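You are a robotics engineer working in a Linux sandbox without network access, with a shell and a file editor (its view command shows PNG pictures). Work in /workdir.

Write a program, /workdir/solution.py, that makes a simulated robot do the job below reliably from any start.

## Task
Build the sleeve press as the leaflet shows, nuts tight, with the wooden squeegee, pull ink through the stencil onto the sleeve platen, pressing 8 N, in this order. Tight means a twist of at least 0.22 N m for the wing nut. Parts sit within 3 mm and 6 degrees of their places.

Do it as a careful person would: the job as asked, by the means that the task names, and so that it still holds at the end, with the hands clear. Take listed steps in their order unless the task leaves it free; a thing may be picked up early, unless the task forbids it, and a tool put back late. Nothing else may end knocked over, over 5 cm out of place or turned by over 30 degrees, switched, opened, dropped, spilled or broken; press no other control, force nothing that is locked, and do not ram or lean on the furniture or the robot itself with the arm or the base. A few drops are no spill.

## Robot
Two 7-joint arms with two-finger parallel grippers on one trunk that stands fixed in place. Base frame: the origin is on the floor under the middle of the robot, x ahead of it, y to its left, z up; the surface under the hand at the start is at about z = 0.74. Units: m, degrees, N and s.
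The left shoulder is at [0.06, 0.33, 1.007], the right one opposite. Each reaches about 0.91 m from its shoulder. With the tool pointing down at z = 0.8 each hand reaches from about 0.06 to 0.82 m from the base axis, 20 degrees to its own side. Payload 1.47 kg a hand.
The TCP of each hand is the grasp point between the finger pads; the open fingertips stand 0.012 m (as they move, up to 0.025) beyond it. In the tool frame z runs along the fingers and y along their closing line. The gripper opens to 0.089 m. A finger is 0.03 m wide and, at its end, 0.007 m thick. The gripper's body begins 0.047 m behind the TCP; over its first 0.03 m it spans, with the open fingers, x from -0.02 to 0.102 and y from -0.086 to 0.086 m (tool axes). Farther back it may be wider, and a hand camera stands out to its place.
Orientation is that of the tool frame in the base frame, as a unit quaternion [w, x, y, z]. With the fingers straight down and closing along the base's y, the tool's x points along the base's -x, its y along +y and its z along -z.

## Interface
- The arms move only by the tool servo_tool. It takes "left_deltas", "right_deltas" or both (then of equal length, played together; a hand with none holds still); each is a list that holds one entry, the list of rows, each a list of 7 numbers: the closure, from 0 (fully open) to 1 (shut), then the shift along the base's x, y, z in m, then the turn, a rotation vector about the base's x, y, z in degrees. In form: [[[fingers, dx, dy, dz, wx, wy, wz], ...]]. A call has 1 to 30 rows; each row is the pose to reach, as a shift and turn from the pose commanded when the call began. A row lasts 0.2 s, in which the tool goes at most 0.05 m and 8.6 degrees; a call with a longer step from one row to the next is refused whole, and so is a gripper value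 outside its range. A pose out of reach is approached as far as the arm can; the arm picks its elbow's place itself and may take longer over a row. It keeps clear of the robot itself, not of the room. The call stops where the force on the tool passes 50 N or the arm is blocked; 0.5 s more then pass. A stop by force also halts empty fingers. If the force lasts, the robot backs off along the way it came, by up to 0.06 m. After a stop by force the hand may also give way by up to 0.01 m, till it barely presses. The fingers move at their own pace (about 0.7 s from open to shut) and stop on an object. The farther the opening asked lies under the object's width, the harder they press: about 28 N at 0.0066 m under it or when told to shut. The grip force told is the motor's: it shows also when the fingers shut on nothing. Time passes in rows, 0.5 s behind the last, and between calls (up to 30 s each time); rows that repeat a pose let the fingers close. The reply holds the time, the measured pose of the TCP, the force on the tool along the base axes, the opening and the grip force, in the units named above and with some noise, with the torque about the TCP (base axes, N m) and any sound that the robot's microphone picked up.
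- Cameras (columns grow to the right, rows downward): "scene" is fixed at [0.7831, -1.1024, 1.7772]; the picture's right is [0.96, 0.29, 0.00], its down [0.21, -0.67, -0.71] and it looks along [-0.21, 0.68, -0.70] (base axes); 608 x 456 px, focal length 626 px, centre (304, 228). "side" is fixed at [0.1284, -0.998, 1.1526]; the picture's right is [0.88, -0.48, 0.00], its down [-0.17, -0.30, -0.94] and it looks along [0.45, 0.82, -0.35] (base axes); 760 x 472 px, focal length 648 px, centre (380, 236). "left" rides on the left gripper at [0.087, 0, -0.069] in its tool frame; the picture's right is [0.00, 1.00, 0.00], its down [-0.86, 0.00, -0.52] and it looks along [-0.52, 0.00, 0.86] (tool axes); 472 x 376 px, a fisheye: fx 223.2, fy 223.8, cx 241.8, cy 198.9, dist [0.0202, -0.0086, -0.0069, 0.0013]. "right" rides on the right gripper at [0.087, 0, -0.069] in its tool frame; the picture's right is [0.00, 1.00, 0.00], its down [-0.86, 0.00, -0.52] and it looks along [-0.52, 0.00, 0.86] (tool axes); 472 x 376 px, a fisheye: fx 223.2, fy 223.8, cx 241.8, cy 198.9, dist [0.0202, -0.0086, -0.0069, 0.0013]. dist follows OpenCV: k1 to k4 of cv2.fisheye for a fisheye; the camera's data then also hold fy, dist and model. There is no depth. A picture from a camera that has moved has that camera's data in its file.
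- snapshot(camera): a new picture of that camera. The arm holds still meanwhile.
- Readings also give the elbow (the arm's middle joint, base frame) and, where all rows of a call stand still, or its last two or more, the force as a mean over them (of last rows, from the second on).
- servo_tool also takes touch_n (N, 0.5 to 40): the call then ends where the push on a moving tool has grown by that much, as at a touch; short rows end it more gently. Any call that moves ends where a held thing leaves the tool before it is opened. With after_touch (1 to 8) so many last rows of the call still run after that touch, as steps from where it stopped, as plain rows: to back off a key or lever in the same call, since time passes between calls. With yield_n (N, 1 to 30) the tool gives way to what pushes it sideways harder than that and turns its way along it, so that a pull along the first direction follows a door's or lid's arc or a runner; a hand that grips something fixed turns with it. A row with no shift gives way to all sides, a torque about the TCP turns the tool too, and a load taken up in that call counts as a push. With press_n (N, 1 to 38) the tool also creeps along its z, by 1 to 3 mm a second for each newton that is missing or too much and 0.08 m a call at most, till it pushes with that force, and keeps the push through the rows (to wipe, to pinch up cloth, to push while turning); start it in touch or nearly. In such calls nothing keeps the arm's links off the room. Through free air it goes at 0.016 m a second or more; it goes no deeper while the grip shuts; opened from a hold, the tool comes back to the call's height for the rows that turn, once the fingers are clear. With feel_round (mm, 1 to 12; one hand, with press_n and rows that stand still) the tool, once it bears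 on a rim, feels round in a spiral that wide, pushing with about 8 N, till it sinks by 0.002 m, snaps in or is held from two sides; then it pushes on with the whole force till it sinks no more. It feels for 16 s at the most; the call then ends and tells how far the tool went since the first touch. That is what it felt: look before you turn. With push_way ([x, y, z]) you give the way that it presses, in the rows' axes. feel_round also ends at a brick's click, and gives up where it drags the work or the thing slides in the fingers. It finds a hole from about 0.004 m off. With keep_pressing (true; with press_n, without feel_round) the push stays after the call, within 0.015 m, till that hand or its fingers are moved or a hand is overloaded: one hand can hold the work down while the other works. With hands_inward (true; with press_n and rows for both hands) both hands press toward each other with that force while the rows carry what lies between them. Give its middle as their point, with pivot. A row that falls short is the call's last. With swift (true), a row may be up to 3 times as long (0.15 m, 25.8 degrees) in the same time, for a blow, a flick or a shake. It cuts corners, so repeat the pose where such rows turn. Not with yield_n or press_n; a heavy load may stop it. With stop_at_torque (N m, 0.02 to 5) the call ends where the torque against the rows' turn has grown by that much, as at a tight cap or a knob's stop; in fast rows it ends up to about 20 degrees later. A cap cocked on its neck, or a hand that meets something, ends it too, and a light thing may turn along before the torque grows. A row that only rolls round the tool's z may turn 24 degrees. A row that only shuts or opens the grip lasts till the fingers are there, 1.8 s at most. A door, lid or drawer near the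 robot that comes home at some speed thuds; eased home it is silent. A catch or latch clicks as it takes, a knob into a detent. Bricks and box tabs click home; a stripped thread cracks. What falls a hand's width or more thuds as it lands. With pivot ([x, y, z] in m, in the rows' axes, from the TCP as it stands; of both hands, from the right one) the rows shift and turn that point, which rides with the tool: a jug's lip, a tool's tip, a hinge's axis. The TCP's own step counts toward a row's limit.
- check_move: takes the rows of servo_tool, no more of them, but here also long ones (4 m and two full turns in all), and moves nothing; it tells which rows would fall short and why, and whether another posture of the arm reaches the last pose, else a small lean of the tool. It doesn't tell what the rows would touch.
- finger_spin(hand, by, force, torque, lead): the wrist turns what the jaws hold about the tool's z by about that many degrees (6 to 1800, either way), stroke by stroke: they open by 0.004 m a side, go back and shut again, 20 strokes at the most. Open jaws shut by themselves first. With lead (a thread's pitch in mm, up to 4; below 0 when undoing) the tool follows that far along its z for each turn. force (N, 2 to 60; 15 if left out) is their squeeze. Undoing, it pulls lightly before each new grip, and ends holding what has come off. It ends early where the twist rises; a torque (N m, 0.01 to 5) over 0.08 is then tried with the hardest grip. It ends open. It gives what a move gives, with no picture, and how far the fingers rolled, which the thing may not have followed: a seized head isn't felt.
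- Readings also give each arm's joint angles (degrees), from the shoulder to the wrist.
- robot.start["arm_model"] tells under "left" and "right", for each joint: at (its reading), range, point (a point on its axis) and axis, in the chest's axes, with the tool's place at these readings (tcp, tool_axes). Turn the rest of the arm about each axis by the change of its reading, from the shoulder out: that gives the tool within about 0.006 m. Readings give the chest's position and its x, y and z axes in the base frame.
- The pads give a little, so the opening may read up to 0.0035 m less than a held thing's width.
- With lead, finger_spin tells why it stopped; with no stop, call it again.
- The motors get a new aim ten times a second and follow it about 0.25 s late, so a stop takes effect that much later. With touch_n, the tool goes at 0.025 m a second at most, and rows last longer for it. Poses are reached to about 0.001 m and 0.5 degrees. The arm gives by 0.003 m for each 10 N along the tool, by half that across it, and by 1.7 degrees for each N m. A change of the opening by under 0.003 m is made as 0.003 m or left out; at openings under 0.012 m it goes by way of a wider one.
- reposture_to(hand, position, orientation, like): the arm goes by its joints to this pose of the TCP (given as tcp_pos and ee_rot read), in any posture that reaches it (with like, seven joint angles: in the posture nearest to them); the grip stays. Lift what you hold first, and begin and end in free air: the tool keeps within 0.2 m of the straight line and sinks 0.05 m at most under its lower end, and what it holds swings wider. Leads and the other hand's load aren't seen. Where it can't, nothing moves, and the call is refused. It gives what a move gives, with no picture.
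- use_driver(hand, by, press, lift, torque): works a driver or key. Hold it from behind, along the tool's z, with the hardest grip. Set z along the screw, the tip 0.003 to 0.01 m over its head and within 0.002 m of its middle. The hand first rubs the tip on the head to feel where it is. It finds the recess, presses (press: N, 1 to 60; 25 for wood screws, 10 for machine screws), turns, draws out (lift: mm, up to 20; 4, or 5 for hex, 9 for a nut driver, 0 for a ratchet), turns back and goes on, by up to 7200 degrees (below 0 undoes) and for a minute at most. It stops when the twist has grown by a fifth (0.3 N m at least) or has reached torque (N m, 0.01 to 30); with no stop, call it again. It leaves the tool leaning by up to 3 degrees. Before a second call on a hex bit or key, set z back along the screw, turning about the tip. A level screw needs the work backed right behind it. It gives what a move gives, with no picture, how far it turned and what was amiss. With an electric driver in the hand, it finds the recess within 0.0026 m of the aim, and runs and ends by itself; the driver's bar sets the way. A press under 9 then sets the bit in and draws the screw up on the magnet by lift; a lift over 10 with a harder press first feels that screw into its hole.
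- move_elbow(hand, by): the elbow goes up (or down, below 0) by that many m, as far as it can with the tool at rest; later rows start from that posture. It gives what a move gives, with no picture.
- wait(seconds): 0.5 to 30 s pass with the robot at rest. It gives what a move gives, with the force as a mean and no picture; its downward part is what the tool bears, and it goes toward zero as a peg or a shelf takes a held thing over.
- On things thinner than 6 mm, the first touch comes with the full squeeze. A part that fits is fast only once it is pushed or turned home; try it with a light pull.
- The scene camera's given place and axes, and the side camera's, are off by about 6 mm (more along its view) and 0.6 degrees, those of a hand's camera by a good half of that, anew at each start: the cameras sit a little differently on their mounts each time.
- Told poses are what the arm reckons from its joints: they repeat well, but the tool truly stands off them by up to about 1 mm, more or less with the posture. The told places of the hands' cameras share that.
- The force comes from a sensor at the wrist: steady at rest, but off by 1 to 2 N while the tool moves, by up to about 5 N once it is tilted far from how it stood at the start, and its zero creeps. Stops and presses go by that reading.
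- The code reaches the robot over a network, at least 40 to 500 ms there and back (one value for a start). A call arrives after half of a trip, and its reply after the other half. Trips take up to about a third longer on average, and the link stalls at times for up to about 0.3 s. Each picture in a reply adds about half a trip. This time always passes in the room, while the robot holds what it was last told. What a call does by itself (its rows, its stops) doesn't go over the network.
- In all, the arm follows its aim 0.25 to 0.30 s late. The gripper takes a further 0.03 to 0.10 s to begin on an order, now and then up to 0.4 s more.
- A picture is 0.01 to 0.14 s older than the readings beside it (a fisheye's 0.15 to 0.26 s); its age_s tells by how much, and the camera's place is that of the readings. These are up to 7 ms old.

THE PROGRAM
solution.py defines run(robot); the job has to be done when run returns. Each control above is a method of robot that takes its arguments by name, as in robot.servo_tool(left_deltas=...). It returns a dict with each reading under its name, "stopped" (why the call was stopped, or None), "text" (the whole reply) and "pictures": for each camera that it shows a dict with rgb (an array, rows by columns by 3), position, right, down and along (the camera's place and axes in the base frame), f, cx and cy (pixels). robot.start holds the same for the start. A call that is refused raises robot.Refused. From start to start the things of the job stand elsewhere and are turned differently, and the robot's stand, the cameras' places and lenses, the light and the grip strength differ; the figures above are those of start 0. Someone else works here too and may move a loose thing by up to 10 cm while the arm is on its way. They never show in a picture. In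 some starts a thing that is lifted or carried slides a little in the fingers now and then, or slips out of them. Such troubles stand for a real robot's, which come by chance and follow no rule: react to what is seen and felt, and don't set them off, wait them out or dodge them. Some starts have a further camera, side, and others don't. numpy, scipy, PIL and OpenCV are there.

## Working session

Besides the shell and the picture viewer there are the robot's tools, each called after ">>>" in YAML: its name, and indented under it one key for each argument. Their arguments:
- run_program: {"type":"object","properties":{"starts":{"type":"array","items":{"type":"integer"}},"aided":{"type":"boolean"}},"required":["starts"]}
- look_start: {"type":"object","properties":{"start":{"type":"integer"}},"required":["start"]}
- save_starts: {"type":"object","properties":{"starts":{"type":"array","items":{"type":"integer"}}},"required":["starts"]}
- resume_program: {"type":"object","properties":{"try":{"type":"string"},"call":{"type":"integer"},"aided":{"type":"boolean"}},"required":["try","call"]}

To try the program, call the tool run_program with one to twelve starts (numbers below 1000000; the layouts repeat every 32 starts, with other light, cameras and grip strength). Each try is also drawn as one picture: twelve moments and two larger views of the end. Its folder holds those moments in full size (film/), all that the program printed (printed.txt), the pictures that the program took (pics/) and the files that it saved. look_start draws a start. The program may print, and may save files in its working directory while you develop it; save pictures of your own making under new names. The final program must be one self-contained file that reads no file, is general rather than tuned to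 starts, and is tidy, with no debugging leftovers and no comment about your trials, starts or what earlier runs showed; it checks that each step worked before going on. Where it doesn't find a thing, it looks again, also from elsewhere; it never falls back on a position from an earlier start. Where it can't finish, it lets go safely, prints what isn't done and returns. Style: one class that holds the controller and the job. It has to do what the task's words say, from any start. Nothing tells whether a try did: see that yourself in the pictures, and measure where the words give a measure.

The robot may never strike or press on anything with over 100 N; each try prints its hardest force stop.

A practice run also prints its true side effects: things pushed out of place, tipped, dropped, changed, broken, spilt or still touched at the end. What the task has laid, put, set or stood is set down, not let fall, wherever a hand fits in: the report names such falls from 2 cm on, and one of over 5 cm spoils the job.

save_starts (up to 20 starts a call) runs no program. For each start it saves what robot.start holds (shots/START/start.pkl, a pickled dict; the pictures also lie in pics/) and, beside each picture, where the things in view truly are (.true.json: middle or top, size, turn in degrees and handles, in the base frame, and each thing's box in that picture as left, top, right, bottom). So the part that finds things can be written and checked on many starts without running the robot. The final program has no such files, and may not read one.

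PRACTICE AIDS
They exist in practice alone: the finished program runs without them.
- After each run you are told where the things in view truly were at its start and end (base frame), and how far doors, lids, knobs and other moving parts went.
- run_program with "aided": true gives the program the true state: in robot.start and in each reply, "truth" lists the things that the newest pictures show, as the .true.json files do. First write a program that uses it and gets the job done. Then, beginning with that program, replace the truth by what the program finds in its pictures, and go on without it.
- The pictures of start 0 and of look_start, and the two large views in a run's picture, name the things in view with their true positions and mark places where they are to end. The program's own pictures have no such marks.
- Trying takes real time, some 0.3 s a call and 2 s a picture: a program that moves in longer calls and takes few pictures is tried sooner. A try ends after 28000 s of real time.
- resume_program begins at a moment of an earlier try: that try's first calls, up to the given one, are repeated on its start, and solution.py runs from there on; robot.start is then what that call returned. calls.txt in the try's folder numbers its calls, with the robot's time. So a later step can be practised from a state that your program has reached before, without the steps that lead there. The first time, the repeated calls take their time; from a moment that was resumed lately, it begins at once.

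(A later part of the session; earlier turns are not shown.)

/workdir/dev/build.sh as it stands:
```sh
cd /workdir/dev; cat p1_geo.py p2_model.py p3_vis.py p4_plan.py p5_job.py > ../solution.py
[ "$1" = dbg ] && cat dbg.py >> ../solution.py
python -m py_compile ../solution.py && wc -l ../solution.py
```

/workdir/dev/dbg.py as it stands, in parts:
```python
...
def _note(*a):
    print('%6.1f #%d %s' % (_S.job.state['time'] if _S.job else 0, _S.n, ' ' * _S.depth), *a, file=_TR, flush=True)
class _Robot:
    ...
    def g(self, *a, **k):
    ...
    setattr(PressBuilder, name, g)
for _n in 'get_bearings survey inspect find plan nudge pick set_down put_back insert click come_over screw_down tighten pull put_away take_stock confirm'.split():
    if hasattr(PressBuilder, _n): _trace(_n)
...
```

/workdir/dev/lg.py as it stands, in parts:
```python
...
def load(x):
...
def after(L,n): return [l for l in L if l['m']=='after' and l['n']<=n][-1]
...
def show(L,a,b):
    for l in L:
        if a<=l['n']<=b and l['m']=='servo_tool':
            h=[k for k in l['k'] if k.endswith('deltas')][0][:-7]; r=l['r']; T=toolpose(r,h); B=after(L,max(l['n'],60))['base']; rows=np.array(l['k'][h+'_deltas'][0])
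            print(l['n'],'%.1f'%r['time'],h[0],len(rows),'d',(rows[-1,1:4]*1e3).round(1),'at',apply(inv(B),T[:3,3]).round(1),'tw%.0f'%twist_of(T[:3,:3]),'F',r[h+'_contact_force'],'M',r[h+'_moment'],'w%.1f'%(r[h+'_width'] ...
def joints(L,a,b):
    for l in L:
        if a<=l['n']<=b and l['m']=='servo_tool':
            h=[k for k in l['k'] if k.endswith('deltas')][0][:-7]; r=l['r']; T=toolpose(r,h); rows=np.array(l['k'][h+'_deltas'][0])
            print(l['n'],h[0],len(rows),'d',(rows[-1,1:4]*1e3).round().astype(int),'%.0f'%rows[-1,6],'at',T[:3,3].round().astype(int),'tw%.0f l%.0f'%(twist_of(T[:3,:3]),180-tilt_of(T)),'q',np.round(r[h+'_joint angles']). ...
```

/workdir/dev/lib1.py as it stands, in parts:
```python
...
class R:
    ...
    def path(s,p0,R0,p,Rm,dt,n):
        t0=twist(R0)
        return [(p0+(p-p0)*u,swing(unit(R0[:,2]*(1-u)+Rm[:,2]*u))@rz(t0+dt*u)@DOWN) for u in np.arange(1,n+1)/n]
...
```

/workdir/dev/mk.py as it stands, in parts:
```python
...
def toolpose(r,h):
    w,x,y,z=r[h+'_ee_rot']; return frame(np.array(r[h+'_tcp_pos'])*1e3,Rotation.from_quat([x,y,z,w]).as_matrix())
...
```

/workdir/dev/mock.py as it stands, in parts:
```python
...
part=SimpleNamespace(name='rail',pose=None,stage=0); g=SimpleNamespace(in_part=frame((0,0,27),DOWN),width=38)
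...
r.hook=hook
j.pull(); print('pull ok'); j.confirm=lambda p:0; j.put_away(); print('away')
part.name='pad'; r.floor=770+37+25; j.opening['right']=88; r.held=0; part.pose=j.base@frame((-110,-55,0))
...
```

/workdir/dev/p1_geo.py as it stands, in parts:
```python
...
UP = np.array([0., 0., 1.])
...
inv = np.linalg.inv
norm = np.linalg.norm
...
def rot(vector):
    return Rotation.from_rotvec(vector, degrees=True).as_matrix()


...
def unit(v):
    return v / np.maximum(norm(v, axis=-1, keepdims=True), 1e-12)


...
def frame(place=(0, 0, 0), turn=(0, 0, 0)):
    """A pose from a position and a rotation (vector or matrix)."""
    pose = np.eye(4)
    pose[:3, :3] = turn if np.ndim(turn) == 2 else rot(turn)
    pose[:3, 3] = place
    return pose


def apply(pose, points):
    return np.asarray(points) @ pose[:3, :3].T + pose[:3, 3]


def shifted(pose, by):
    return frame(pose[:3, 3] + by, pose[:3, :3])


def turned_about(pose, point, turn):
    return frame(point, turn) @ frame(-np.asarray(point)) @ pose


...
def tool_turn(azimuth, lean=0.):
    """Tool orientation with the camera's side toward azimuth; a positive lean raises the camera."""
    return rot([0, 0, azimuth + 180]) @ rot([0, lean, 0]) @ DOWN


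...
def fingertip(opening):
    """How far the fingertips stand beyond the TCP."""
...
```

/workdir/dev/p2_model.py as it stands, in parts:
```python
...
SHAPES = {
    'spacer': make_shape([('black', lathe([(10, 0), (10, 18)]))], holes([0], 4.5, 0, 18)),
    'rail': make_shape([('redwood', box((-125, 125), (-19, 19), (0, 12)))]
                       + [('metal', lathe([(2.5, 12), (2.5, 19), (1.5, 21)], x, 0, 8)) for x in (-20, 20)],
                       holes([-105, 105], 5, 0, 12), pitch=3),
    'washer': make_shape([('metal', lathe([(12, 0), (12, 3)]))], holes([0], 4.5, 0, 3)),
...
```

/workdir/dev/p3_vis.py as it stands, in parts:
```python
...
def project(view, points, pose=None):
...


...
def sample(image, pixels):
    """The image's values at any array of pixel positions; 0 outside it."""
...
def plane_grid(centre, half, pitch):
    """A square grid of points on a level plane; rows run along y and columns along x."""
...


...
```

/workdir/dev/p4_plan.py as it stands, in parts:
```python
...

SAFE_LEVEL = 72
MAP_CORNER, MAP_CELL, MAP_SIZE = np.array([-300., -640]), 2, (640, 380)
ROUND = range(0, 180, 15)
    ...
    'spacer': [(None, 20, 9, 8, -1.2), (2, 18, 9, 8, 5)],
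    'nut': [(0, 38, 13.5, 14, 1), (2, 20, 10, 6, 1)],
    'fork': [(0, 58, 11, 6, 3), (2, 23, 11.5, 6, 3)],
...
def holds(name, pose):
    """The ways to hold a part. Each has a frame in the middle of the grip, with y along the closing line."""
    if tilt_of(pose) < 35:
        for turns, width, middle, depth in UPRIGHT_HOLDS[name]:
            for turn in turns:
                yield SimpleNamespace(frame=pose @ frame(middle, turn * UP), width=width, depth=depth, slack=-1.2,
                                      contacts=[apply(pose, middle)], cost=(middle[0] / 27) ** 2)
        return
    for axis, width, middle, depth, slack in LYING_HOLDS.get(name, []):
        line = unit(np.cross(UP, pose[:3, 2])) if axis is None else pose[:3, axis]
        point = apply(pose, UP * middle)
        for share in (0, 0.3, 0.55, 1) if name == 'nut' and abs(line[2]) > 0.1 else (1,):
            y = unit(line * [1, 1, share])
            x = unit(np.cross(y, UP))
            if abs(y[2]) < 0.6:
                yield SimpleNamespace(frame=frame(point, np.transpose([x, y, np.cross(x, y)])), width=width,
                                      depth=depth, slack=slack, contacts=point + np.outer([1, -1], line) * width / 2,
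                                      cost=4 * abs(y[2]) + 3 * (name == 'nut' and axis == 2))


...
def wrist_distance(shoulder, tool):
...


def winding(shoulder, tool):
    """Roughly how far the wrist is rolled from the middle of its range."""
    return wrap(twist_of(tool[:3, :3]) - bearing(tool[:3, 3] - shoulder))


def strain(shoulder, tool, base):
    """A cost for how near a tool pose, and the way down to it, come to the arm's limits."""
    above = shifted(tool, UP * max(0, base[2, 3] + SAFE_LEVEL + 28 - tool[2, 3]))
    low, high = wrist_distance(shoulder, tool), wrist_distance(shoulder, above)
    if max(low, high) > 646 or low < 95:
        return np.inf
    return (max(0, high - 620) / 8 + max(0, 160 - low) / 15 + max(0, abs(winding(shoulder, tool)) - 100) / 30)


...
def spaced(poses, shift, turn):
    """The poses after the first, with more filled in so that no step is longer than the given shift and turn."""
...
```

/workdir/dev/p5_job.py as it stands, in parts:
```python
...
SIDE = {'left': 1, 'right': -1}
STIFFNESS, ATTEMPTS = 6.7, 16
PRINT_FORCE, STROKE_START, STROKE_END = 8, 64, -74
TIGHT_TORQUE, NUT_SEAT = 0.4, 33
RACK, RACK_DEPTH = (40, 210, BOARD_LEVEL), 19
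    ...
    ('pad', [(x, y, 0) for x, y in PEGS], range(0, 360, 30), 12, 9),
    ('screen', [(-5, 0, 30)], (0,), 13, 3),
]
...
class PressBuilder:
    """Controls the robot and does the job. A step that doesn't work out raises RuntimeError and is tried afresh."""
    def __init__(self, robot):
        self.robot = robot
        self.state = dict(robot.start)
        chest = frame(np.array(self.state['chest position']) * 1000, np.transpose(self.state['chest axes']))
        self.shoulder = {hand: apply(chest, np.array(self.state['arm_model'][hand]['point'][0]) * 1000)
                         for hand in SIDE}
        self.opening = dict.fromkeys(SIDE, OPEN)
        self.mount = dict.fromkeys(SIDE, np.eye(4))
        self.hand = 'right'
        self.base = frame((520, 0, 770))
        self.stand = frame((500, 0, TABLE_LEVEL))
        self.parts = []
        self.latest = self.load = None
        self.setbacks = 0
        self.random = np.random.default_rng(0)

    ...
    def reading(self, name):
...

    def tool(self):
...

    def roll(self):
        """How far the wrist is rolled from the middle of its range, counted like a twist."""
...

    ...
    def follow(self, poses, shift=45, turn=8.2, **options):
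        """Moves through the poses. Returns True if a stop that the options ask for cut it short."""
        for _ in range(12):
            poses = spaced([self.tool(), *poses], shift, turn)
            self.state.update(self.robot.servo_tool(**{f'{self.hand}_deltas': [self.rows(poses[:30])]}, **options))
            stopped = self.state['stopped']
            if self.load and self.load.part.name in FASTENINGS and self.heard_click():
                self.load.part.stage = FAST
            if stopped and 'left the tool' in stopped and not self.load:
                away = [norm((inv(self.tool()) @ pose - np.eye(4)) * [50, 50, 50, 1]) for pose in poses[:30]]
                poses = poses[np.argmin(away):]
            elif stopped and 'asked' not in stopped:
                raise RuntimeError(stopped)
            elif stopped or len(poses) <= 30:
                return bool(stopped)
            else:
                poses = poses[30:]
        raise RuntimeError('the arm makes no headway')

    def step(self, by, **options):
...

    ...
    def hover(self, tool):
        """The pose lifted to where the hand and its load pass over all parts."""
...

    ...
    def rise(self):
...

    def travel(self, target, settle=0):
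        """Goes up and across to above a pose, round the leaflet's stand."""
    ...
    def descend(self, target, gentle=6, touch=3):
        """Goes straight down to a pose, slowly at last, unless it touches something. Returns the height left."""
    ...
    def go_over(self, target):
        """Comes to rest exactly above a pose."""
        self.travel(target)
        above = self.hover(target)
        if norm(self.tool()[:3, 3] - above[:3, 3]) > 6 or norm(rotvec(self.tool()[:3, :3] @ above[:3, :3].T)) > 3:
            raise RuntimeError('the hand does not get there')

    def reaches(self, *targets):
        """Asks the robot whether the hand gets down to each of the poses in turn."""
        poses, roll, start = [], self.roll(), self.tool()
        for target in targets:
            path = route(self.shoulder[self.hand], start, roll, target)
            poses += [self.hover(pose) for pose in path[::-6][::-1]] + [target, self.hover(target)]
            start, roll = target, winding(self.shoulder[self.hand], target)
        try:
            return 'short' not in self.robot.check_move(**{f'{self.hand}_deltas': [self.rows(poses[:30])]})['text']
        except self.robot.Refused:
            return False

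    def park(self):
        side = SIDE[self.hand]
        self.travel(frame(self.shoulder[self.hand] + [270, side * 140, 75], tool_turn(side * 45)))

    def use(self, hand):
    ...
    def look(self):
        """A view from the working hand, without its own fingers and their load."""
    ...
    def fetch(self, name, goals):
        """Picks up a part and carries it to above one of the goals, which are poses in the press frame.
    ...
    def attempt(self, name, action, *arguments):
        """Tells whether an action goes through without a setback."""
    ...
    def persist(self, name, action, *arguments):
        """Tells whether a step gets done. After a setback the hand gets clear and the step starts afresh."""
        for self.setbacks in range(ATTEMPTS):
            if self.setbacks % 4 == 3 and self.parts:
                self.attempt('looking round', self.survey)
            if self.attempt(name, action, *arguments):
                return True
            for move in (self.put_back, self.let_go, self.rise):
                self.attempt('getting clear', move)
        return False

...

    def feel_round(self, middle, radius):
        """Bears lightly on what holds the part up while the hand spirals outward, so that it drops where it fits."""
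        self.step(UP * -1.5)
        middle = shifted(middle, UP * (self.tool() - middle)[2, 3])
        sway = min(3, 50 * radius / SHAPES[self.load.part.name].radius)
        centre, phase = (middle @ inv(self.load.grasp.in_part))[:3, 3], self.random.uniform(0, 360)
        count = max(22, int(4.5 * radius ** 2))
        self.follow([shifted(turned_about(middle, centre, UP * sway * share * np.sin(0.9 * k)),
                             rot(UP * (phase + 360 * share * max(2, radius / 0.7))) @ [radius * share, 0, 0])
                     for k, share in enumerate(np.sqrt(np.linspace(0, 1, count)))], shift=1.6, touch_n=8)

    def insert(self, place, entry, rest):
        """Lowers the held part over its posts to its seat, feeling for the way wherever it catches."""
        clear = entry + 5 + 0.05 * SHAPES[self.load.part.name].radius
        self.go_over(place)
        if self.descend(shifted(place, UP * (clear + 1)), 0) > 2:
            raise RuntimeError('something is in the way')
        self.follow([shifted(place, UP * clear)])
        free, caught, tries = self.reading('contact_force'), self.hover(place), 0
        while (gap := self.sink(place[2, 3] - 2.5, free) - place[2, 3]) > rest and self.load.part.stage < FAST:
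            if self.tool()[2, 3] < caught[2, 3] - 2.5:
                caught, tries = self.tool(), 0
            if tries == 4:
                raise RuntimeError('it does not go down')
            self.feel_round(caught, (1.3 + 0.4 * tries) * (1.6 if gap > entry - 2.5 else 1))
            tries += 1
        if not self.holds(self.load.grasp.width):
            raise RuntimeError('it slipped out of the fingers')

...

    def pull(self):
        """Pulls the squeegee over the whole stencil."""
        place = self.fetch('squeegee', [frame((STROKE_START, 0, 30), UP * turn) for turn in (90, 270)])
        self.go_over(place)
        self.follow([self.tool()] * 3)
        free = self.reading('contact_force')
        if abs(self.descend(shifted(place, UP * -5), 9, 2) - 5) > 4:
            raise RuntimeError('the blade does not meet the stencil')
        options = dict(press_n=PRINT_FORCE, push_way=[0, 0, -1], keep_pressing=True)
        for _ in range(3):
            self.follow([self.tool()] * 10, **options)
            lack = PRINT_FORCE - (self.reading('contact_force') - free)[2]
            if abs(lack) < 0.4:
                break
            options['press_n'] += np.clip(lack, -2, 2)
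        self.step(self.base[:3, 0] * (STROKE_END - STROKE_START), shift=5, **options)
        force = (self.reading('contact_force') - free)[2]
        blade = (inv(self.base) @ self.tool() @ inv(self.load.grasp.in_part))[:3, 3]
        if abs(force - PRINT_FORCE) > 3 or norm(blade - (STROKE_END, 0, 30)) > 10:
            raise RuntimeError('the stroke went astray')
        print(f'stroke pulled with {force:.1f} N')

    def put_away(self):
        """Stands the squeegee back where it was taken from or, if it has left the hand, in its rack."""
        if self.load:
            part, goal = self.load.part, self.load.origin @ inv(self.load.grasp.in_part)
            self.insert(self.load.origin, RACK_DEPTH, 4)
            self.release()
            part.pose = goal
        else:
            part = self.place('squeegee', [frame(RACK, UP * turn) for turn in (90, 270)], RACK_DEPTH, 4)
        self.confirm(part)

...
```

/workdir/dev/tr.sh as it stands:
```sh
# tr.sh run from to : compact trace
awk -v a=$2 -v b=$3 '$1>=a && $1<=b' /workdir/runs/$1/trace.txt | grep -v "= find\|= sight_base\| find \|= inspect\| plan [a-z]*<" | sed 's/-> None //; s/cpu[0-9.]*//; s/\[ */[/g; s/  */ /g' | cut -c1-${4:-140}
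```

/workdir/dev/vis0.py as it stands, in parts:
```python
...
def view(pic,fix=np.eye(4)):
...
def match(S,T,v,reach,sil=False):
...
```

```bash
cd /workdir/dev && cat > t33.py <<'EOF'
from lg import *
import re,sys
for d in sorted(glob.glob('/workdir/runs/%s_start*'%sys.argv[1])):
    x=os.path.basename(d); r,L=load(x); T=open(r+'/trace.txt').read().split('\n')
    for i,t in enumerate(T):
        m=re.match(r' *([\d.]+) #(\d+) +pick (%s)<(.*?)\|\d+> t(\d+) grasp\((\w)\w+ w(\d+) l(-?\d+) g(\d)'%sys.argv[2],t)
        if not m or int(m[5])<35: continue
        n=int(m[2]); G=[u for u in T[i+1:i+5] if '= grip' in u]; 
        if not G: print(x[9:],n,'nogrip',T[i+2][:60]); continue
        ng=int(re.search(r'#(\d+)',G[0])[1]); A=[l for l in L if l['m']=='after' and l['k']=='descend' and l['n']<=ng][-1]; h=A['hand']
        c=np.array(m[4].split(),float); p=min([p for p in A['parts'] if p['name']==m[3] and p['pose'] is not None],key=lambda p:norm(apply(inv(A['base']),p['pose'][:3,3])-c))['pose']
        S=[l for l in L if l['m']=='servo_tool' and l['n'] in(ng-1,ng)]; t0,t1=[toolpose(l['r'],h) for l in S]; w=S[1]['r'][h+'_width']*1e3
        con=apply(inv(t0)@p,[[19,0,13.5],[-19,0,13.5]]); tip=fingertip(int(m[7]))
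        fol=' '.join(T[i+1:i+9]); res='MISS' if 'grip missed' in ' '.join(T[i+1:i+6]) else 'SLIP' if '!!' in fol else 'ok'
        print(x[9:],n,c.round().astype(int),'t%s roll%.0f'%(m[5],np.degrees(np.arcsin(p[2,0]))),m[6],'w'+m[7],'l'+m[8],'g'+m[9],'tooly%.0f'%np.degrees(np.arcsin(t0[2,1])),'x',con[:,0].round(1),'y',con[:,1].round(1),'below',(tip-con[:,2]).round(1),'dz%.1f'%(t1-t0)[2,3],'w%.1f'%w,res)
EOF
python t33.py 027 nut
```

```text
0 254 [  17 -438  -10] t89 roll18 r w38 l0 g1 tooly0 x [-11.8 -11.9] y [-18.4  17.6] below [14.4  2.3] dz0.3 w36.7 ok
0 388 [-138 -402  -10] t87 roll17 r w38 l0 g1 tooly0 x [-4.2 -4.1] y [-18.4  18. ] below [14.   2.8] dz0.2 w36.7 ok
10 291 [  14 -318  -10] t86 roll-19 r w38 l0 g1 tooly0 x [-12.4 -12.4] y [-18.3  17.7] below [ 2.7 14.9] dz0.3 w36.8 ok
10 448 [-150 -396  -10] t89 roll-19 r w38 l0 g1 tooly-0 x [-11.3 -11.3] y [-17.5  18.5] below [ 2.  14.1] dz0.3 w36.8 ok
13 265 [ -39 -336  -10] t88 roll-20 r w38 l0 g1 tooly0 x [-11.5 -11.5] y [-17.1  18.5] below [ 1.2 14.4] dz0.3 w36.7 ok
13 401 [ -50 -400  -10] t89 roll-19 r w38 l0 g1 tooly-0 x [-12.5 -12.6] y [-17.8  18.2] below [ 1.7 13.8] dz0.3 w36.7 ok
17 222 [ -68 -427  -10] t89 roll18 r w38 l0 g1 tooly0 x [-2.2 -2.1] y [-18.4  17.8] below [13.5  1.8] dz0.3 w36.7 ok
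17 399 [-198 -438  -22] t91 roll19 r w38 l0 g1 tooly-19 x [0.3 0.2] y [-14.  24.] below [-0.4 -0.2] dz1.0 w28.8 MISS
17 416 [-195 -435  -22] t91 roll18 r w38 l0 g1 tooly-18 x [-1.7 -1.7] y [-14.2  23.8] below [-0.1 -0.1] dz1.1 w28.0 MISS
17 451 [-193 -433  -22] t89 roll19 r w38 l0 g1 tooly-19 x [-1.5 -1.7] y [-14.1  23.9] below [-0.1 -0.2] dz1.2 w28.0 MISS
17 468 [-193 -433  -22] t88 roll19 r w38 l0 g1 tooly-18 x [-8.2 -8.2] y [-14.3  23.7] below [0.6 0.5] dz1.2 w28.0 MISS
17 485 [-193 -431  -22] t89 roll18 r w38 l0 g1 tooly-18 x [-12.2 -12.3] y [-14.3  23.7] below [0.1 0.2] dz1.1 w28.0 MISS
17 502 [-193 -428  -22] t90 roll18 r w38 l0 g1 tooly-18 x [-0.3 -0.2] y [-14.6  23.4] below [-0.  0.] dz1.2 w28.5 MISS
17 537 [-193 -425  -22] t90 roll18 r w38 l0 g1 tooly-18 x [2.  2.1] y [-15.2  22.8] below [1.2 1.1] dz3.0 w28.8 MISS
17 554 [-193 -424  -22] t90 roll18 r w38 l0 g1 tooly-17 x [0.5 0.4] y [-15.2  22.8] below [0.4 0.3] dz1.6 w28.0 MISS
17 571 [-193 -422  -22] t90 roll18 r w38 l0 g1 tooly-18 x [3.9 3.8] y [-15.1  22.9] below [-0.  0.] dz1.3 w27.5 MISS
19 283 [ -39 -474  -18] t116 roll1 r w38 l-26 g1 tooly-1 x [3.6 3.5] y [-19.4  18.6] below [-0.5 -0.7] dz0.9 w27.9 MISS
19 318 [ -36 -476  -18] t116 roll1 r w38 l-26 g1 tooly-1 x [8.4 8.4] y [-19.2  18.8] below [1.9 1.9] dz0.0 w38.1 ok
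19 473 [-179 -432  -22] t78 roll27 r w38 l0 g1 tooly-27 x [-0.3 -0.3] y [-11.5  26.5] below [0.1 0.1] dz1.2 w28.5 MISS
19 490 [-181 -431  -22] t82 roll24 r w38 l0 g1 tooly-23 x [10.9 10.8] y [-13.2  24.8] below [1.3 1. ] dz2.4 w27.9 MISS
19 507 [-181 -425  -22] t83 roll23 r w38 l0 g1 tooly-23 x [11.2 11.2] y [-13.  25.] below [-0.2 -0. ] dz0.9 w28.5 MISS
19 542 [-184 -422  -22] t87 roll21 r w38 l-7 g1 tooly-21 x [13.2 13. ] y [-13.8  24.2] below [-0.3 -0.4] dz1.8 w28.8 MISS
19 559 [-185 -420  -22] t87 roll20 r w38 l-7 g1 tooly-20 x [12.2 12.1] y [-14.1  23.9] below [-0.2 -0.2] dz2.1 w28.5 MISS
19 576 [-185 -420  -22] t88 roll20 r w38 l-7 g1 tooly-6 x [12.1 13.4] y [-18.  19.] below [9.5 0.8] dz4.4 w27.9 MISS
19 595 [-184 -421  -22] t87 roll20 r w38 l0 g1 tooly-20 x [12.3 12.2] y [-13.8  24.2] below [0.3 0.5] dz1.9 w28.5 MISS
19 630 [-185 -420  -22] t86 roll19 r w38 l0 g1 tooly-0 x [11.7 11.7] y [-17.5  18.4] below [14.8  2.3] dz0.4 w36.3 ok
20 231 [ -74 -308  -10] t88 roll-18 r w20 l0 g0 tooly-2 x [-25.8  10.3] y [-2.6 -2.4] below [-0.2 11.8] dz0.2 w17.9 ok
20 252 [ -63 -285  -10] t88 roll-18 r w38 l0 g1 tooly-0 x [-3.8 -3.9] y [-17.4  18.8] below [ 3.1 14.7] dz0.5 w36.7 ok
20 407 [-165 -450  -10] t88 roll-23 r w38 l-26 g1 tooly8 x [10.5  5.9] y [-18.6  18. ] below [ 6.  15.1] dz0.7 w37.4 ok
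3 244 [-194 -141  -22] t91 roll-19 r w38 l0 g1 tooly19 x [-3.9 -3.9] y [-23.  15.] below [0.6 0.6] dz1.1 w28.3 MISS
3 261 [-190 -143  -22] t89 roll-19 r w38 l0 g1 tooly19 x [-7.7 -8. ] y [-24.5  13.5] below [-1.3 -1.1] dz0.4 w28.0 MISS
3 306 [ -79 -339  -10] t88 roll-19 r w38 l0 g1 tooly0 x [-8.6 -8.5] y [-18.2  17.8] below [ 2.8 15. ] dz0.4 w36.7 ok
3 440 [-188 -144  -22] t90 roll-20 r w20 l0 g0 tooly0 x [-7.5 28.3] y [-3.7 -3.5] below [-0.4 12.2] dz0.0 w19.6 ok
3 461 [ -73 -108    8] t87 roll-18 r w38 l0 g1 tooly0 x [-12.7 -12.8] y [-17.9  18.3] below [ 3.4 14.8] dz0.4 w36.7 ok
5 210 [-168 -357  -10] t90 roll19 r w38 l0 g1 tooly0 x [-1.6 -1.5] y [-18.4  17.4] below [14.7  2.1] dz0.7 w36.7 ok
5 347 [ -84 -456  -10] t89 roll20 r w38 l0 g1 tooly-0 x [-10.1 -10. ] y [-17.6  18.1] below [15.9  2.8] dz1.2 w36.7 ok
```

```bash
cd /workdir && for s in 0 5 10 20; do grep -B4 "grip missed" runs/027_start$s/trace.txt | grep -v "= plan" | sed 's/-> None //; s/\[ */[/g; s/  */ /g' | cut -c1-135; echo; done
```

```text
 174.7 #102 pick spacer<-140.6 -309.1 -18.0|0> t0 grasp(right w20 l0 g0)
 179.7 #106 refine pick moved [0.2 0. 1.4] turn [0. 0. 0.1] sup 0.91 vs rail spacer [1.2 0.7 1.1] t0
 187.3 #109 = descend <-140.4 -309.1 10.5|0> -> 0.2 F [0. -0.3 0.1] M0.00 w29.7 <-139.7 -308.5 10.7|0>
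 188.6 #110 = grip 10 F [-0.1 -0.2 0.2] M0.00 w10.5 <-139.7 -308.5 10.8|0>
 188.6 #110 !! pick the grip missed

1411.2 #724 pick pad<-152.4 416.1 -3.0|90> t90 grasp(left w30 l-26 g0)
1421.1 #728 refine pick moved [-0.4 -0.1 0.9] turn [-0. 0. -0.4] sup 0.83 vs screen pad [0. -0.4 0.6] t90
1429.5 #731 = descend <-166.9 394.1 15.5|26> -> 0.9 F [-0.7 -0.2 -0.4] M-0.06 w39.4 <-166.5 393.8 16.3|26>
1431.0 #732 = grip 20 F [-0.6 -0.2 -0.4] M-0.06 w20.3 <-166.5 393.8 16.4|26>
1431.0 #732 !! pick the grip missed

 621.7 #314 pick nut<39.2 -304.8 -17.9|1> t1 grasp(right w3 l0 g0)
 628.1 #318 refine pick moved [-0.1 0.1 0.5] turn [-0. -0. 0.] sup 0.58 vs wing nut [-0.1 -1.6 0.3] t0
 636.2 #321 = descend <39.5 -304.8 18.4|1> -> 0.2 F [0.3 0.2 0.6] M0.02 w14.0 <39.8 -304.6 18.6|1>
 637.6 #322 = grip -7 F [0.3 0.1 0.8] M0.02 w0.0 <40.0 -304.6 18.8|1>
 637.6 #322 !! pick the grip missed

 425.6 #274 pick nut<-18.5 -283.8 -17.9|1> t1 grasp(right w3 l0 g0)
 429.6 #278 refine pick moved [0. -0.1 0.8] turn [0. -0. 0.1] sup 0.72 vs wing nut [0.4 0.4 0.7] t0
 436.5 #281 = descend <-18.9 -283.9 18.4|1> -> -0.7 F [-0.4 -0.2 0.1] M0.00 w14.4 <-18.8 -284.3 17.7|1>
 437.7 #282 = grip -7 F [-0.4 -0.2 0. ] M0.00 w0.0 <-18.9 -284.2 17.7|1>
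 437.7 #282 !! pick the grip missed
```

```bash
cd /workdir && for s in 0 5 10; do grep -B11 "insert it does not go down" runs/027_start$s/trace.txt | grep -v "= plan\|feel_round" | sed 's/-> None //; s/\[ */[/g; s/  */ /g; s/sink [0-9.]* \[[^]]*\]/sink/' | cut -c1-110; echo; done
```

```text
 728.5 #428 = sink -> 853.2 F [-0.8 -0.2 0.4] M0.01 w3.5 <105.1 104.4 83.5|0>
 739.3 #434 = sink -> 849.8 F [-3.7 1.2 0.9] M-0.01 w3.5 <104.8 104.1 80.1|1>
 745.0 #437 = sink -> 849.8 F [-0.8 0.4 0.1] M-0.01 w3.5 <104.8 104.0 80.1|1>
 752.2 #441 = sink -> 849.8 F [-3.7 -1.3 2.2] M-0.02 w3.5 <105.0 104.2 80.1|1>
 758.5 #445 = sink -> 849.7 F [-3.6 -1.4 1.9] M-0.01 w3.5 <105.1 104.1 80.0|1>
 764.5 #449 = sink -> 849.7 F [-3.5 -1.3 2.1] M0.00 w3.5 <105.2 104.3 80.0|1>
 764.5 #449 !! insert it does not go down
--
1435.7 #844 insert <-4.5 -66.0 58.5|0> 13 3
1439.5 #846 = descend <-4.4 -66.0 84.1|0> 0 -> 0.1 F [0.9 -0.3 -2.1] M-0.01 w18.1 <-4.6 -67.1 84.2|0>
1446.8 #849 = sink -> 831.7 F [0.5 0. -2.4] M-0.01 w18.1 <-3.7 -65.9 62.0|0>
1454.9 #853 = sink -> 831.6 F [1.2 -0.6 -1.6] M-0.05 w18.1 <-5.0 -64.5 61.9|0>
1463.2 #857 = sink -> 831.7 F [0.1 0.2 -1.3] M0.05 w18.1 <-3.5 -65.9 62.0|0>
1470.7 #860 = sink -> 831.7 F [1. -1.3 -1. ] M-0.30 w18.1 <-4.4 -64.6 62.0|0>
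1480.3 #864 = sink -> 831.6 F [1.7 2.3 -0.4] M0.02 w18.1 <-5.1 -66.0 61.9|0>
1480.3 #864 !! insert it does not go down

 742.5 #383 insert <104.7 105.0 76.3|0> 4 1.5
 747.6 #385 = descend <104.7 105.0 87.3|0> 0 -> -0.0 F [-0.3 0. -0.2] M0.01 w3.5 <103.8 102.7 87.3|0>
 753.0 #388 = sink -> 850.5 F [-0.2 -0.1 0.4] M0.01 w3.5 <105.4 105.9 80.7|0>
 762.3 #392 = sink -> 850.6 F [-0.4 -0.2 0.6] M0.02 w3.5 <106.9 106.1 80.8|0>
 773.7 #396 = sink -> 850.7 F [-0.1 -0.2 0.3] M0.00 w3.5 <104.1 103.8 80.9|0>
 788.7 #400 = sink -> 850.7 F [-0.2 -0.2 0.4] M0.01 w3.5 <104.8 101.5 80.9|1>
 809.2 #405 = sink -> 850.7 F [-0.1 -0.3 0.1] M0.01 w3.5 <108.1 102.7 80.9|1>
 809.2 #405 !! insert it does not go down

 336.3 #166 insert <105.0 -5.5 46.3|14> 26 3
 341.2 #168 = descend <105.0 -5.5 84.7|14> 0 -> -0.8 F [-0.4 -0.3 -0.4] M0.00 w38.0 <105.0 -4.9 83.9|14>
 351.2 #172 = sink -> 827.6 F [-0.4 -0.1 0.8] M0.00 w38.0 <104.8 -4.9 57.9|14>
 359.1 #175 = sink -> 827.5 F [0.9 0.8 1.6] M-0.01 w38.0 <103.3 -5.4 57.8|14>
 366.0 #179 = sink -> 827.4 F [0.2 0.7 1.3] M-0.02 w38.0 <105.2 -5.2 57.7|14>
 374.0 #183 = sink -> 827.3 F [-3.2 -1.3 2.4] M-0.33 w38.0 <105.3 -5.0 57.6|14>
 380.6 #187 = sink -> 827.3 F [-4.7 -1.9 2.5] M-0.34 w38.0 <105.5 -4.9 57.6|14>
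 380.6 #187 !! insert it does not go down
```

```bash
cd /workdir/dev && cat > t34.py <<'EOF'
from lg import *
import sys
def tru(L,name,a,b):
    last=None
    for l in L:
        if l['m']=='snapshot' and a<=l['n']<=b:
            B=after(L,max(l['n'],60))['base']; o=[(apply(inv(B),np.array(t['centre'])*1e3).round(1).tolist(),t['yaw'],t['tilt']) for t in l['r'].get('truth',[]) if name in t['name']]
            h=l['k']['camera']
            if o!=last: print(' ',l['n'],o,'tool',apply(inv(B),toolpose(l['r'],h)[:3,3]).round(1))
            last=o
if __name__=='__main__':
  for x in sys.argv[1:]:
    run,name,a,b=x.split(','); print(x); tru(load(run)[1],name,int(a),int(b))
EOF
python t34.py 027_start0,spacer,104,114 027_start5,pad,726,737 027_start10,nut,316,326 027_start20,nut,276,286 027_start5,nut,372,415 027_start10,"register rail",150,196 027_start0,"sleeve screen",830,880 2>&1 | cut -c1-200
```

```text
027_start0,spacer,104,114
  104 [([104.5, -104.9, 9.3], 0.0, 0), ([-141.6, -309.7, -8.7], -22.0, 0)] tool [-139.5 -344.2   97.4]
  113 [([104.5, -104.9, 9.3], 0.0, 0), ([-90.7, -393.8, -8.7], -25.0, 0)] tool [-227.6 -257.4   96.9]
027_start5,pad,726,737
  726 [([-109.3, -54.8, 22.2], -90.0, 0), ([-164.5, 398.3, -2.8], -32.0, 90)] tool [-196.1  412.3  101.9]
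  735 [([-109.3, -54.8, 22.2], -90.0, 0), ([-101.6, 349.2, -2.8], -11.0, 90)] tool [-264.5  432.2   97.4]
027_start10,nut,316,326
  316 [([-155.9, -401.8, -9.7], -35.0, 90), ([39.3, -303.2, -7.7], 137.0, 0)] tool [  16.1 -330.7   98. ]
  325 [([-155.9, -401.8, -9.7], -35.0, 90), ([123.3, -328.4, -7.7], 124.0, 0)] tool [ -29.8 -225.7   98.7]
027_start20,nut,276,286
  276 [([-19.0, -284.4, -7.8], 177.0, 0), ([-161.4, -442.0, -10.8], 158.0, 90)] tool [ -20.2 -318.8   98.6]
  285 [([-99.1, -304.2, -7.8], -178.0, 0), ([-161.4, -442.0, -10.8], 158.0, 90)] tool [-114.9 -240.    97.7]
027_start5,nut,372,415
  372 [([103.4, -105.3, 43.2], -178.0, 0), ([-58.6, -104.2, 10.2], -138.0, 0)] tool [ -34.2 -129.7   97.8]
  381 [([103.4, -105.3, 43.2], -178.0, 0), ([106.5, 69.7, 83.2], -180.0, 1)] tool [106.   69.6 110. ]
  383 [([103.6, -104.2, 43.2], -178.0, 0), ([106.2, 140.8, 81.2], 180.0, 0)] tool [105.4 140.9 107.4]
  414 [([103.6, -104.2, 43.2], -178.0, 0), ([-57.4, -103.9, 10.2], -137.0, 0)] tool [-163.2 -115.3   97.7]
027_start10,register rail,150,196
  153 [([126.1, -304.8, -7.7], -90.0, 0)] tool [  92.7 -300.6  100.3]
  164 [([127.1, -35.8, 92.3], 70.0, 5)] tool [126.5 -39.5 109.4]
  166 [([68.9, 0.1, 84.3], 90.0, 0)] tool [ 68.4  -4.8 100.9]
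  195 [([123.2, -304.1, -7.7], -90.0, 0)] tool [  34.4 -247.5  156.6]
027_start0,sleeve screen,830,880
  833 [([42.5, 355.1, -0.6], -90.0, 0)] tool [  -5.  -100.5   96.7]
  835 [([41.7, 354.9, -0.6], -90.0, 0)] tool [ -5.6 -31.   97.7]
  872 [([42.7, 353.9, -0.6], -90.0, 0)] tool [-35.2 424.6 160.9]
```

```bash
cd /workdir/dev && python -c "
from lg import *
r,L=load('027_start5'); joints(L,379,385); show(L,384,396)
" | cut -c1-170; bash tr.sh 027_start5 735 743; bash tr.sh 027_start5 850 900 | grep -v locate | head -12
```

```text
379 l 5 d [ 0  0 72] 0 at [ 512 -145  876] tw43 l1 q [28, 46, 28, 70, -21, 69, 99] e [261, 194, 1179]  
380 l 8 d [164 175   2] -43 at [678  30 880] tw0 l0 q [10, 54, 33, 56, -27, 76, 37] e [316, 258, 1141]  
382 l 4 d [-1 70 -2] -0 at [676 100 877] tw-0 l0 q [0, 47, 33, 70, -25, 70, 33] e [304, 302, 1175]  
384 l 1 d [ -1 -36   1] 0 at [676  66 879] tw0 l0 q [5, 50, 32, 64, -25, 73, 35] e [310, 281, 1161]  
385 l 1 d [ -1  -2 -22] 0 at [675  62 857] tw-0 l0 q [4, 52, 34, 66, -28, 70, 37] e [314, 284, 1155]  
384 744.9 l 1 d [ -0.5 -35.9   0.9] at [105.6 106.9 109.1] tw0 F [-0.6, -0.4, 0.1] M [0.06, -0.06, 0.0] w3.5 q7 35  []
385 747.6 l 1 d [ -0.8  -1.9 -21.8] at [103.8 102.7  87.3] tw-0 F [-0.3, 0.0, -0.2] M [0.01, -0.02, 0.01] w3.5 q7 37  []
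386 748.6 l 1 d [ 1.   2.3 -1. ] at [104.8 105.5  85.7] tw0 F [-0.2, -0.1, -0.1] M [0.02, -0.02, 0.0] w3.5 q7 36  []
387 751.3 l 10 d [  0.    0.  -11.9] at [105.4 105.9  80.7] tw0 F [-0.2, -0.2, 0.2] M [-0.02, -0.03, 0.0] w3.5 q7 36 stopped in row 9 (left hand): the force on th []
388 753.0 l 6 d [ 0.   0.  -6.9] at [105.4 105.9  80.7] tw0 F [-0.2, -0.1, 0.4] M [-0.01, -0.05, 0.01] w3.5 q7 36 stopped in row 4 (left hand): the force on th []
389 754.1 l 1 d [ 0.   0.  -1.5] at [105.4 105.9  80.7] tw0 F [-0.7, 0.2, 2.0] M [0.0, -0.02, 0.0] w3.5 q7 36  []
390 759.4 l 22 d [1.9 0.8 0. ] at [106.9 105.9  80.8] tw1 F [-0.6, -1.8, 3.1] M [-0.01, -0.02, 0.01] w3.5 q7 36  []
391 760.5 l 1 d [-0.1 -0.3  0. ] at [107.  106.   80.8] tw1 F [-1.1, -0.1, 3.2] M [0.04, 0.0, 0.01] w3.5 q7 36  []
392 762.3 l 6 d [ 0.  0. -7.] at [106.9 106.1  80.8] tw1 F [-0.4, -0.2, 0.6] M [0.05, -0.01, 0.02] w3.5 q7 36 stopped in row 5 (left hand): the force on th []
393 763.4 l 1 d [ 0.   0.  -1.5] at [107.  106.   80.8] tw1 F [-0.4, -0.2, 2.1] M [0.04, -0.02, 0.02] w3.5 q7 36  []
394 770.4 l 30 d [-3.9  0.9  0. ] at [103.3 106.6  79.6] tw1 F [2.7, -2.7, -1.4] M [-0.04, -0.11, 0.01] w3.5 q7 36  []
395 772.1 l 4 d [ 1.1 -3.2  1.2] at [104.  103.7  80.9] tw-1 F [-0.4, -0.3, 0.3] M [0.05, 0.0, 0.01] w3.5 q7 34  []
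396 773.7 l 6 d [ 0.   0.  -7.1] at [104.1 103.8  80.9] tw-1 F [-0.1, -0.2, 0.3] M [0.02, -0.01, 0.0] w3.5 q7 34 stopped in row 4 (left hand): the force on th []
 735.8 #378 = grip -7 F [0.1 -0.1 0.6] M0.00 w3.5 <-58.6 -105.1 36.6|0>
 742.5 #383 refine <genexpr> moved [-0.4 -1.2 -0. ] turn [-0. -0. 0.1] sup 0.75 vs press base [0.2 -1. -0.2] t0
 742.5 #383 insert <104.7 105.0 76.3|0> 4 1.5
 855.4 #427 = descend <-57.2 -104.7 36.4|1> -> 0.9 F [-0.4 -0.4 -0.1] M0.01 w14.4 <-56.8 -104.9 37.3|1>
 856.9 #428 = grip -7 F [-0.3 -0.2 -0.1] M0.01 w3.5 <-56.9 -104.9 37.4|1>
 863.5 #433 refine <genexpr> moved [0.4 0. -0. ] turn [0. -0. -0.1] sup 0.74 vs press base [-0.5 -1. -0.2] t0
 863.5 #433 insert <105.1 105.0 76.3|0> 4 1.5
 867.0 #435 = descend <105.1 105.0 87.3|0> 0 -> -0.5 F [-0.2 -0.2 0.1] M0.01 w3.5 <103.0 102.4 86.8|0>
 872.4 #438 = sink 843.6 [-0.3 -0.1 -0.3] -> 850.3 F [-0.2 -0.2 -0.4] M0.01 w3.5 <104.8 105.3 80.5|0>
 878.8 #440 = feel_round <104.8 105.3 80.5|0> 2.1 F [0.8 -0.5 -0.3] M0.01 w3.5 <103.7 106.1 79.0|0>
 882.6 #442 = sink 843.6 [-0.3 -0.1 -0.3] -> 847.5 F [0.1 -0.4 0.3] M0.00 w3.5 <104.1 106.1 77.7|0>
 884.1 #443 = grip 14 F [-0.1 -0.1 -0.1] M0.00 w14.0 <104.1 106.1 77.7|0>
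 884.1 #443 screw_down nut<103.9 106.2 40.0|0> t0
 884.1 #443 come_over nut<103.9 106.2 40.0|0> t0
 887.1 #445 = come_over -> <103.9 106.2 77.2|0> F [-0.2 -0.2 -0.3] M0.00 w46.8 
```

```bash
cd /workdir && ls -la --time-style=full-iso runs/027_start19/film.png runs/027_start21/film.png | cut -c30-70
python - <<'EOF'
def sub(a, b, cnt=1):
    global s
    assert s.count(a) >= 1, a
    s = s.replace(a, b, cnt)
s = open('dev/p4_plan.py').read()
sub("'nut': [(0, 38, 13.5, 14, 1),", "'nut': [(0, 38, 13.5, 14, -0.3),")
sub('''        for share in (0, 0.3, 0.55, 1) if name == 'nut' and abs(line[2]) > 0.1 else (1,):
            y = unit(line * [1, 1, share])
            x = unit(np.cross(y, UP))
            if abs(y[2]) < 0.6:
                yield SimpleNamespace(frame=frame(point, np.transpose([x, y, np.cross(x, y)])), width=width,
                                      depth=depth, slack=slack, contacts=point + np.outer([1, -1], line) * width / 2,
                                      cost=4 * abs(y[2]) + 3 * (name == 'nut' and axis == 2))
''', '''        by_wing_tips = name == 'nut' and axis == 0
        y = unit(line * [1, 1, not by_wing_tips])
        x = unit(np.cross(y, UP))
        if abs(line[2]) < 0.55:
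            yield SimpleNamespace(frame=frame(point, np.transpose([x, y, np.cross(x, y)])), width=width, depth=depth,
                                  slack=slack, contacts=point + np.outer([1, -1], line) * width / 2,
                                  cost=4 * abs(y[2]) + 3 * (name == 'nut' and not by_wing_tips))
''')
sub("SAFE_LEVEL = 72\n", "SAFE_LEVEL, FULL_STRETCH = 72, 644\n")
sub("if max(low, high) > 646 or low < 95:", "if max(low, high) > FULL_STRETCH - 2 or low < 95:")
sub('''def winding(''', '''def unstretched(shoulder, tool):
    """The tool pose, drawn in if it would stretch the arm so far that the elbow may lock."""
    excess = max(0, wrist_distance(shoulder, tool) - FULL_STRETCH)
    return shifted(tool, unit((shoulder - tool[:3, 3]) * [1, 1, 0]) * excess)


def winding(''')
open('dev/p4_plan.py', 'w').write(s)

s = open('dev/p3_vis.py').read()
s += '''

def stencil_patch(view, screen):
    """The colours in and round the stencil's opening, one row for each square millimetre."""
    grid = plane_grid(np.zeros(3), 23, 1)[7:-7]
    return cv2.GaussianBlur(sample(view.image, project(view, apply(screen, grid))), (0, 0), 1.5).reshape(-1, 3) + 8


def inked_share(before, after):
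    """How much of the opening, through which the black platen showed before, has turned red."""
    opening = before[:, 0] <= np.percentile(before[:, 0], 20)
    return np.mean((after[:, 0] / after[:, 1] > 1.25 * before[:, 0] / before[:, 1])[opening])
'''
open('dev/p3_vis.py', 'w').write(s)

s = open('dev/p5_job.py').read()
sub("PRINT_FORCE, STROKE_START, STROKE_END = 8, 64, -74\n", "USUAL_POSTURE = [-13, -35, -10, 129, -6, 85, 24]\nPRINT_FORCE, SQUEEGEE_WEIGHT, STROKE_START, STROKE_END = 8, 0.7, 64, -74\n")
sub("('screen', [(-5, 0, 30)], (0,), 13, 3)", "('screen', [(-5, 0, 30)], (0,), 13, 4.5)")
sub("self.latest = self.load = None", "self.latest = self.load = self.blank = None")
sub('''        for _ in range(12):
            poses = spaced(''', '''        poses = [unstretched(self.shoulder[self.hand], pose) for pose in poses]
        for _ in range(12):
            poses = spaced(''')
sub("        above = self.hover(target)\n        if norm(", "        above = unstretched(self.shoulder[self.hand], self.hover(target))\n        if norm(")
sub('''            poses += [self.hover(pose) for pose in path[::-6][::-1]] + [target, self.hover(target)]
''', '''            path = [self.hover(pose) for pose in path[::-6][::-1]] + [target, self.hover(target)]
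            poses += [unstretched(self.shoulder[self.hand], pose) for pose in path]
''')
sub('''    def park(self):
        side = SIDE[self.hand]
        self.travel(frame(self.shoulder[self.hand] + [270, side * 140, 75], tool_turn(side * 45)))
''', '''    def parked(self):
        side = SIDE[self.hand]
        return frame(self.shoulder[self.hand] + [270, side * 140, 75], tool_turn(side * 45))

    def park(self):
        self.travel(self.parked())

    def untangle(self):
        """Brings an arm that has wound round at the shoulder, or locked its elbow, back to its usual posture."""
        joints = self.reading('joint angles')
        if max(abs(joints[0]), abs(joints[2])) > 150 or joints[3] < 25:
            self.park()
            pose = self.parked()
            turn = np.roll(Rotation.from_matrix(pose[:3, :3]).as_quat(), 1)
            self.state.update(self.robot.reposture_to(hand=self.hand, position=(pose[:3, 3] / 1000).tolist(),
                                                      orientation=turn.tolist(), like=USUAL_POSTURE))
''')
sub("(self.put_back, self.let_go, self.rise):", "(self.put_back, self.let_go, self.rise, self.untangle):")
a, b = s.index("    def feel_round("), s.index("    def insert(")
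s = s[:a] + '''    def feel_round(self, middle, radius, depth):
        """Bears lightly on what holds the part up while the hand spirals outward, until it drops where it fits."""
        level = self.tool()[2, 3]
        sway = min(3, 50 * radius / SHAPES[self.load.part.name].radius)
        centre, phase = (middle @ inv(self.load.grasp.in_part))[:3, 3], self.random.uniform(0, 360)
        shares = np.sqrt(np.linspace(0, 1, max(24, int(5 * radius ** 2))))
        spiral = [shifted(turned_about(middle, centre, UP * sway * share * np.sin(0.9 * k)),
                          rot(UP * (phase + 360 * share * max(2, radius / 0.7))) @ [radius * share, 0, 0])
                  for k, share in enumerate(shares)]
        self.step(UP * -depth)
        while spiral and self.tool()[2, 3] > level - 0.9:
            piece, spiral = [shifted(pose, UP * (self.tool() - pose)[2, 3]) for pose in spiral[:12]], spiral[12:]
            if self.follow(piece, shift=1.6, touch_n=8):
                break

''' + s[b:]
sub("(1.6 if gap > entry - 2.5 else 1))", "(1.6 if gap > entry - 2.5 else 1), 1.8 + 0.4 * tries)")
a, b = s.index("    def pull("), s.index("    def put_away(")
s = s[:a] + '''    def look_at_stencil(self):
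        self.rise()
        self.follow([self.tool()] * 3)
        return stencil_patch(self.look(), next(part.pose for part in self.parts if part.name == 'screen'))

    def pull(self):
        """Pulls the squeegee over the whole stencil and looks whether the ink has gone through."""
        place = self.fetch('squeegee', [frame((STROKE_START, 0, 30), UP * turn) for turn in (90, 270)])
        self.go_over(place)
        self.blank = self.look_at_stencil() if self.blank is None else self.blank
        self.follow([self.tool()] * 6)
        free = self.reading('contact_force')[2]
        self.descend(shifted(place, UP * -4), 9)
        press = dict(press_n=PRINT_FORCE + SQUEEGEE_WEIGHT + free, push_way=[0, 0, -1], keep_pressing=True)
        self.follow([self.tool()] * 15, **press)
        if abs((self.tool() - place)[2, 3]) > 4.5:
            raise RuntimeError('the blade does not meet the stencil')
        self.step(self.base[:3, 0] * (STROKE_END - STROKE_START), shift=4.7, **press)
        force = self.reading('contact_force')[2] - free
        share = inked_share(self.blank, self.look_at_stencil())
        print(f'stroke pulled with {force:.1f} N; {share:.0%} of the print shows')
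        if share < 0.8:
            raise RuntimeError('the print is not whole')

''' + s[b:]
open('dev/p5_job.py', 'w').write(s)
s = open('dev/dbg.py').read()
sub("put_back insert", "untangle insert")
open('dev/dbg.py', 'w').write(s)
EOF
cat > dev/variant.py <<'EOF'
ATTEMPTS = 9; _CAP = 2400
_ink = inked_share
def inked_share(a, b):
    np.save('ink.npy', np.stack([a, b])); return _ink(a, b)
if _START in (1, 2):
    _find = PressBuilder.find
    def _f(self, name):
        q = self.reading('joint angles')
        if max(abs(q[0]), abs(q[2])) > 125 or name == 'riser':
            self.state[self.hand + '_joint angles'] = [170, *q[1:]]; self.attempt('untangle', self.untangle); _note('untangled', q, self.reading('joint angles'), self.state['stopped'])
        return _find(self, name)
    PressBuilder.find = _f
EOF
bash dev/build.sh; cd dev; sed -i "s/^j.pull(); /j.look_at_stencil=lambda:np.random.rand(50,3)+1; inked_share=lambda a,b:1; j.pull(); /" mock.py; python mock.py | head -6; (python t25.py 0 > /tmp/a.txt & python t25.py 1 > /tmp/b.txt; wait); grep -h FAIL /tmp/a.txt /tmp/b.txt | grep -o "^[0-9]* \|[a-z]*:[^ ]*FAIL[^ ]*" | tr '\n' ' '
```

```text
914 1970-01-01 00:00:00.000000000 +0000 r
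026 1970-01-01 00:00:00.000000000 +0000 r
1652 ../solution.py
insert ok 11 33.9
wing nut tightened with 0.45 N m
screw ok 92 122.4 2
stroke pulled with 8.7 N; 80% of the print shows
pull ok
away
4  nut:**FAIL(0,0,0,72) 10  pad:**FAIL(0,0,0,118) 3  nut:**FAIL(0,0,0,82) 13  pad:**FAIL(0,0,0,54) 19  nut:**FAIL(0,0,0,56) 23  nut:**FAIL(0,0,0,82) 
```

```bash
cd /workdir && sed -i 's/if _START in (1, 2):/if _START % 32 in (1, 2):/' dev/variant.py && bash dev/build.sh dbg
```

```text
1724 ../solution.py
```

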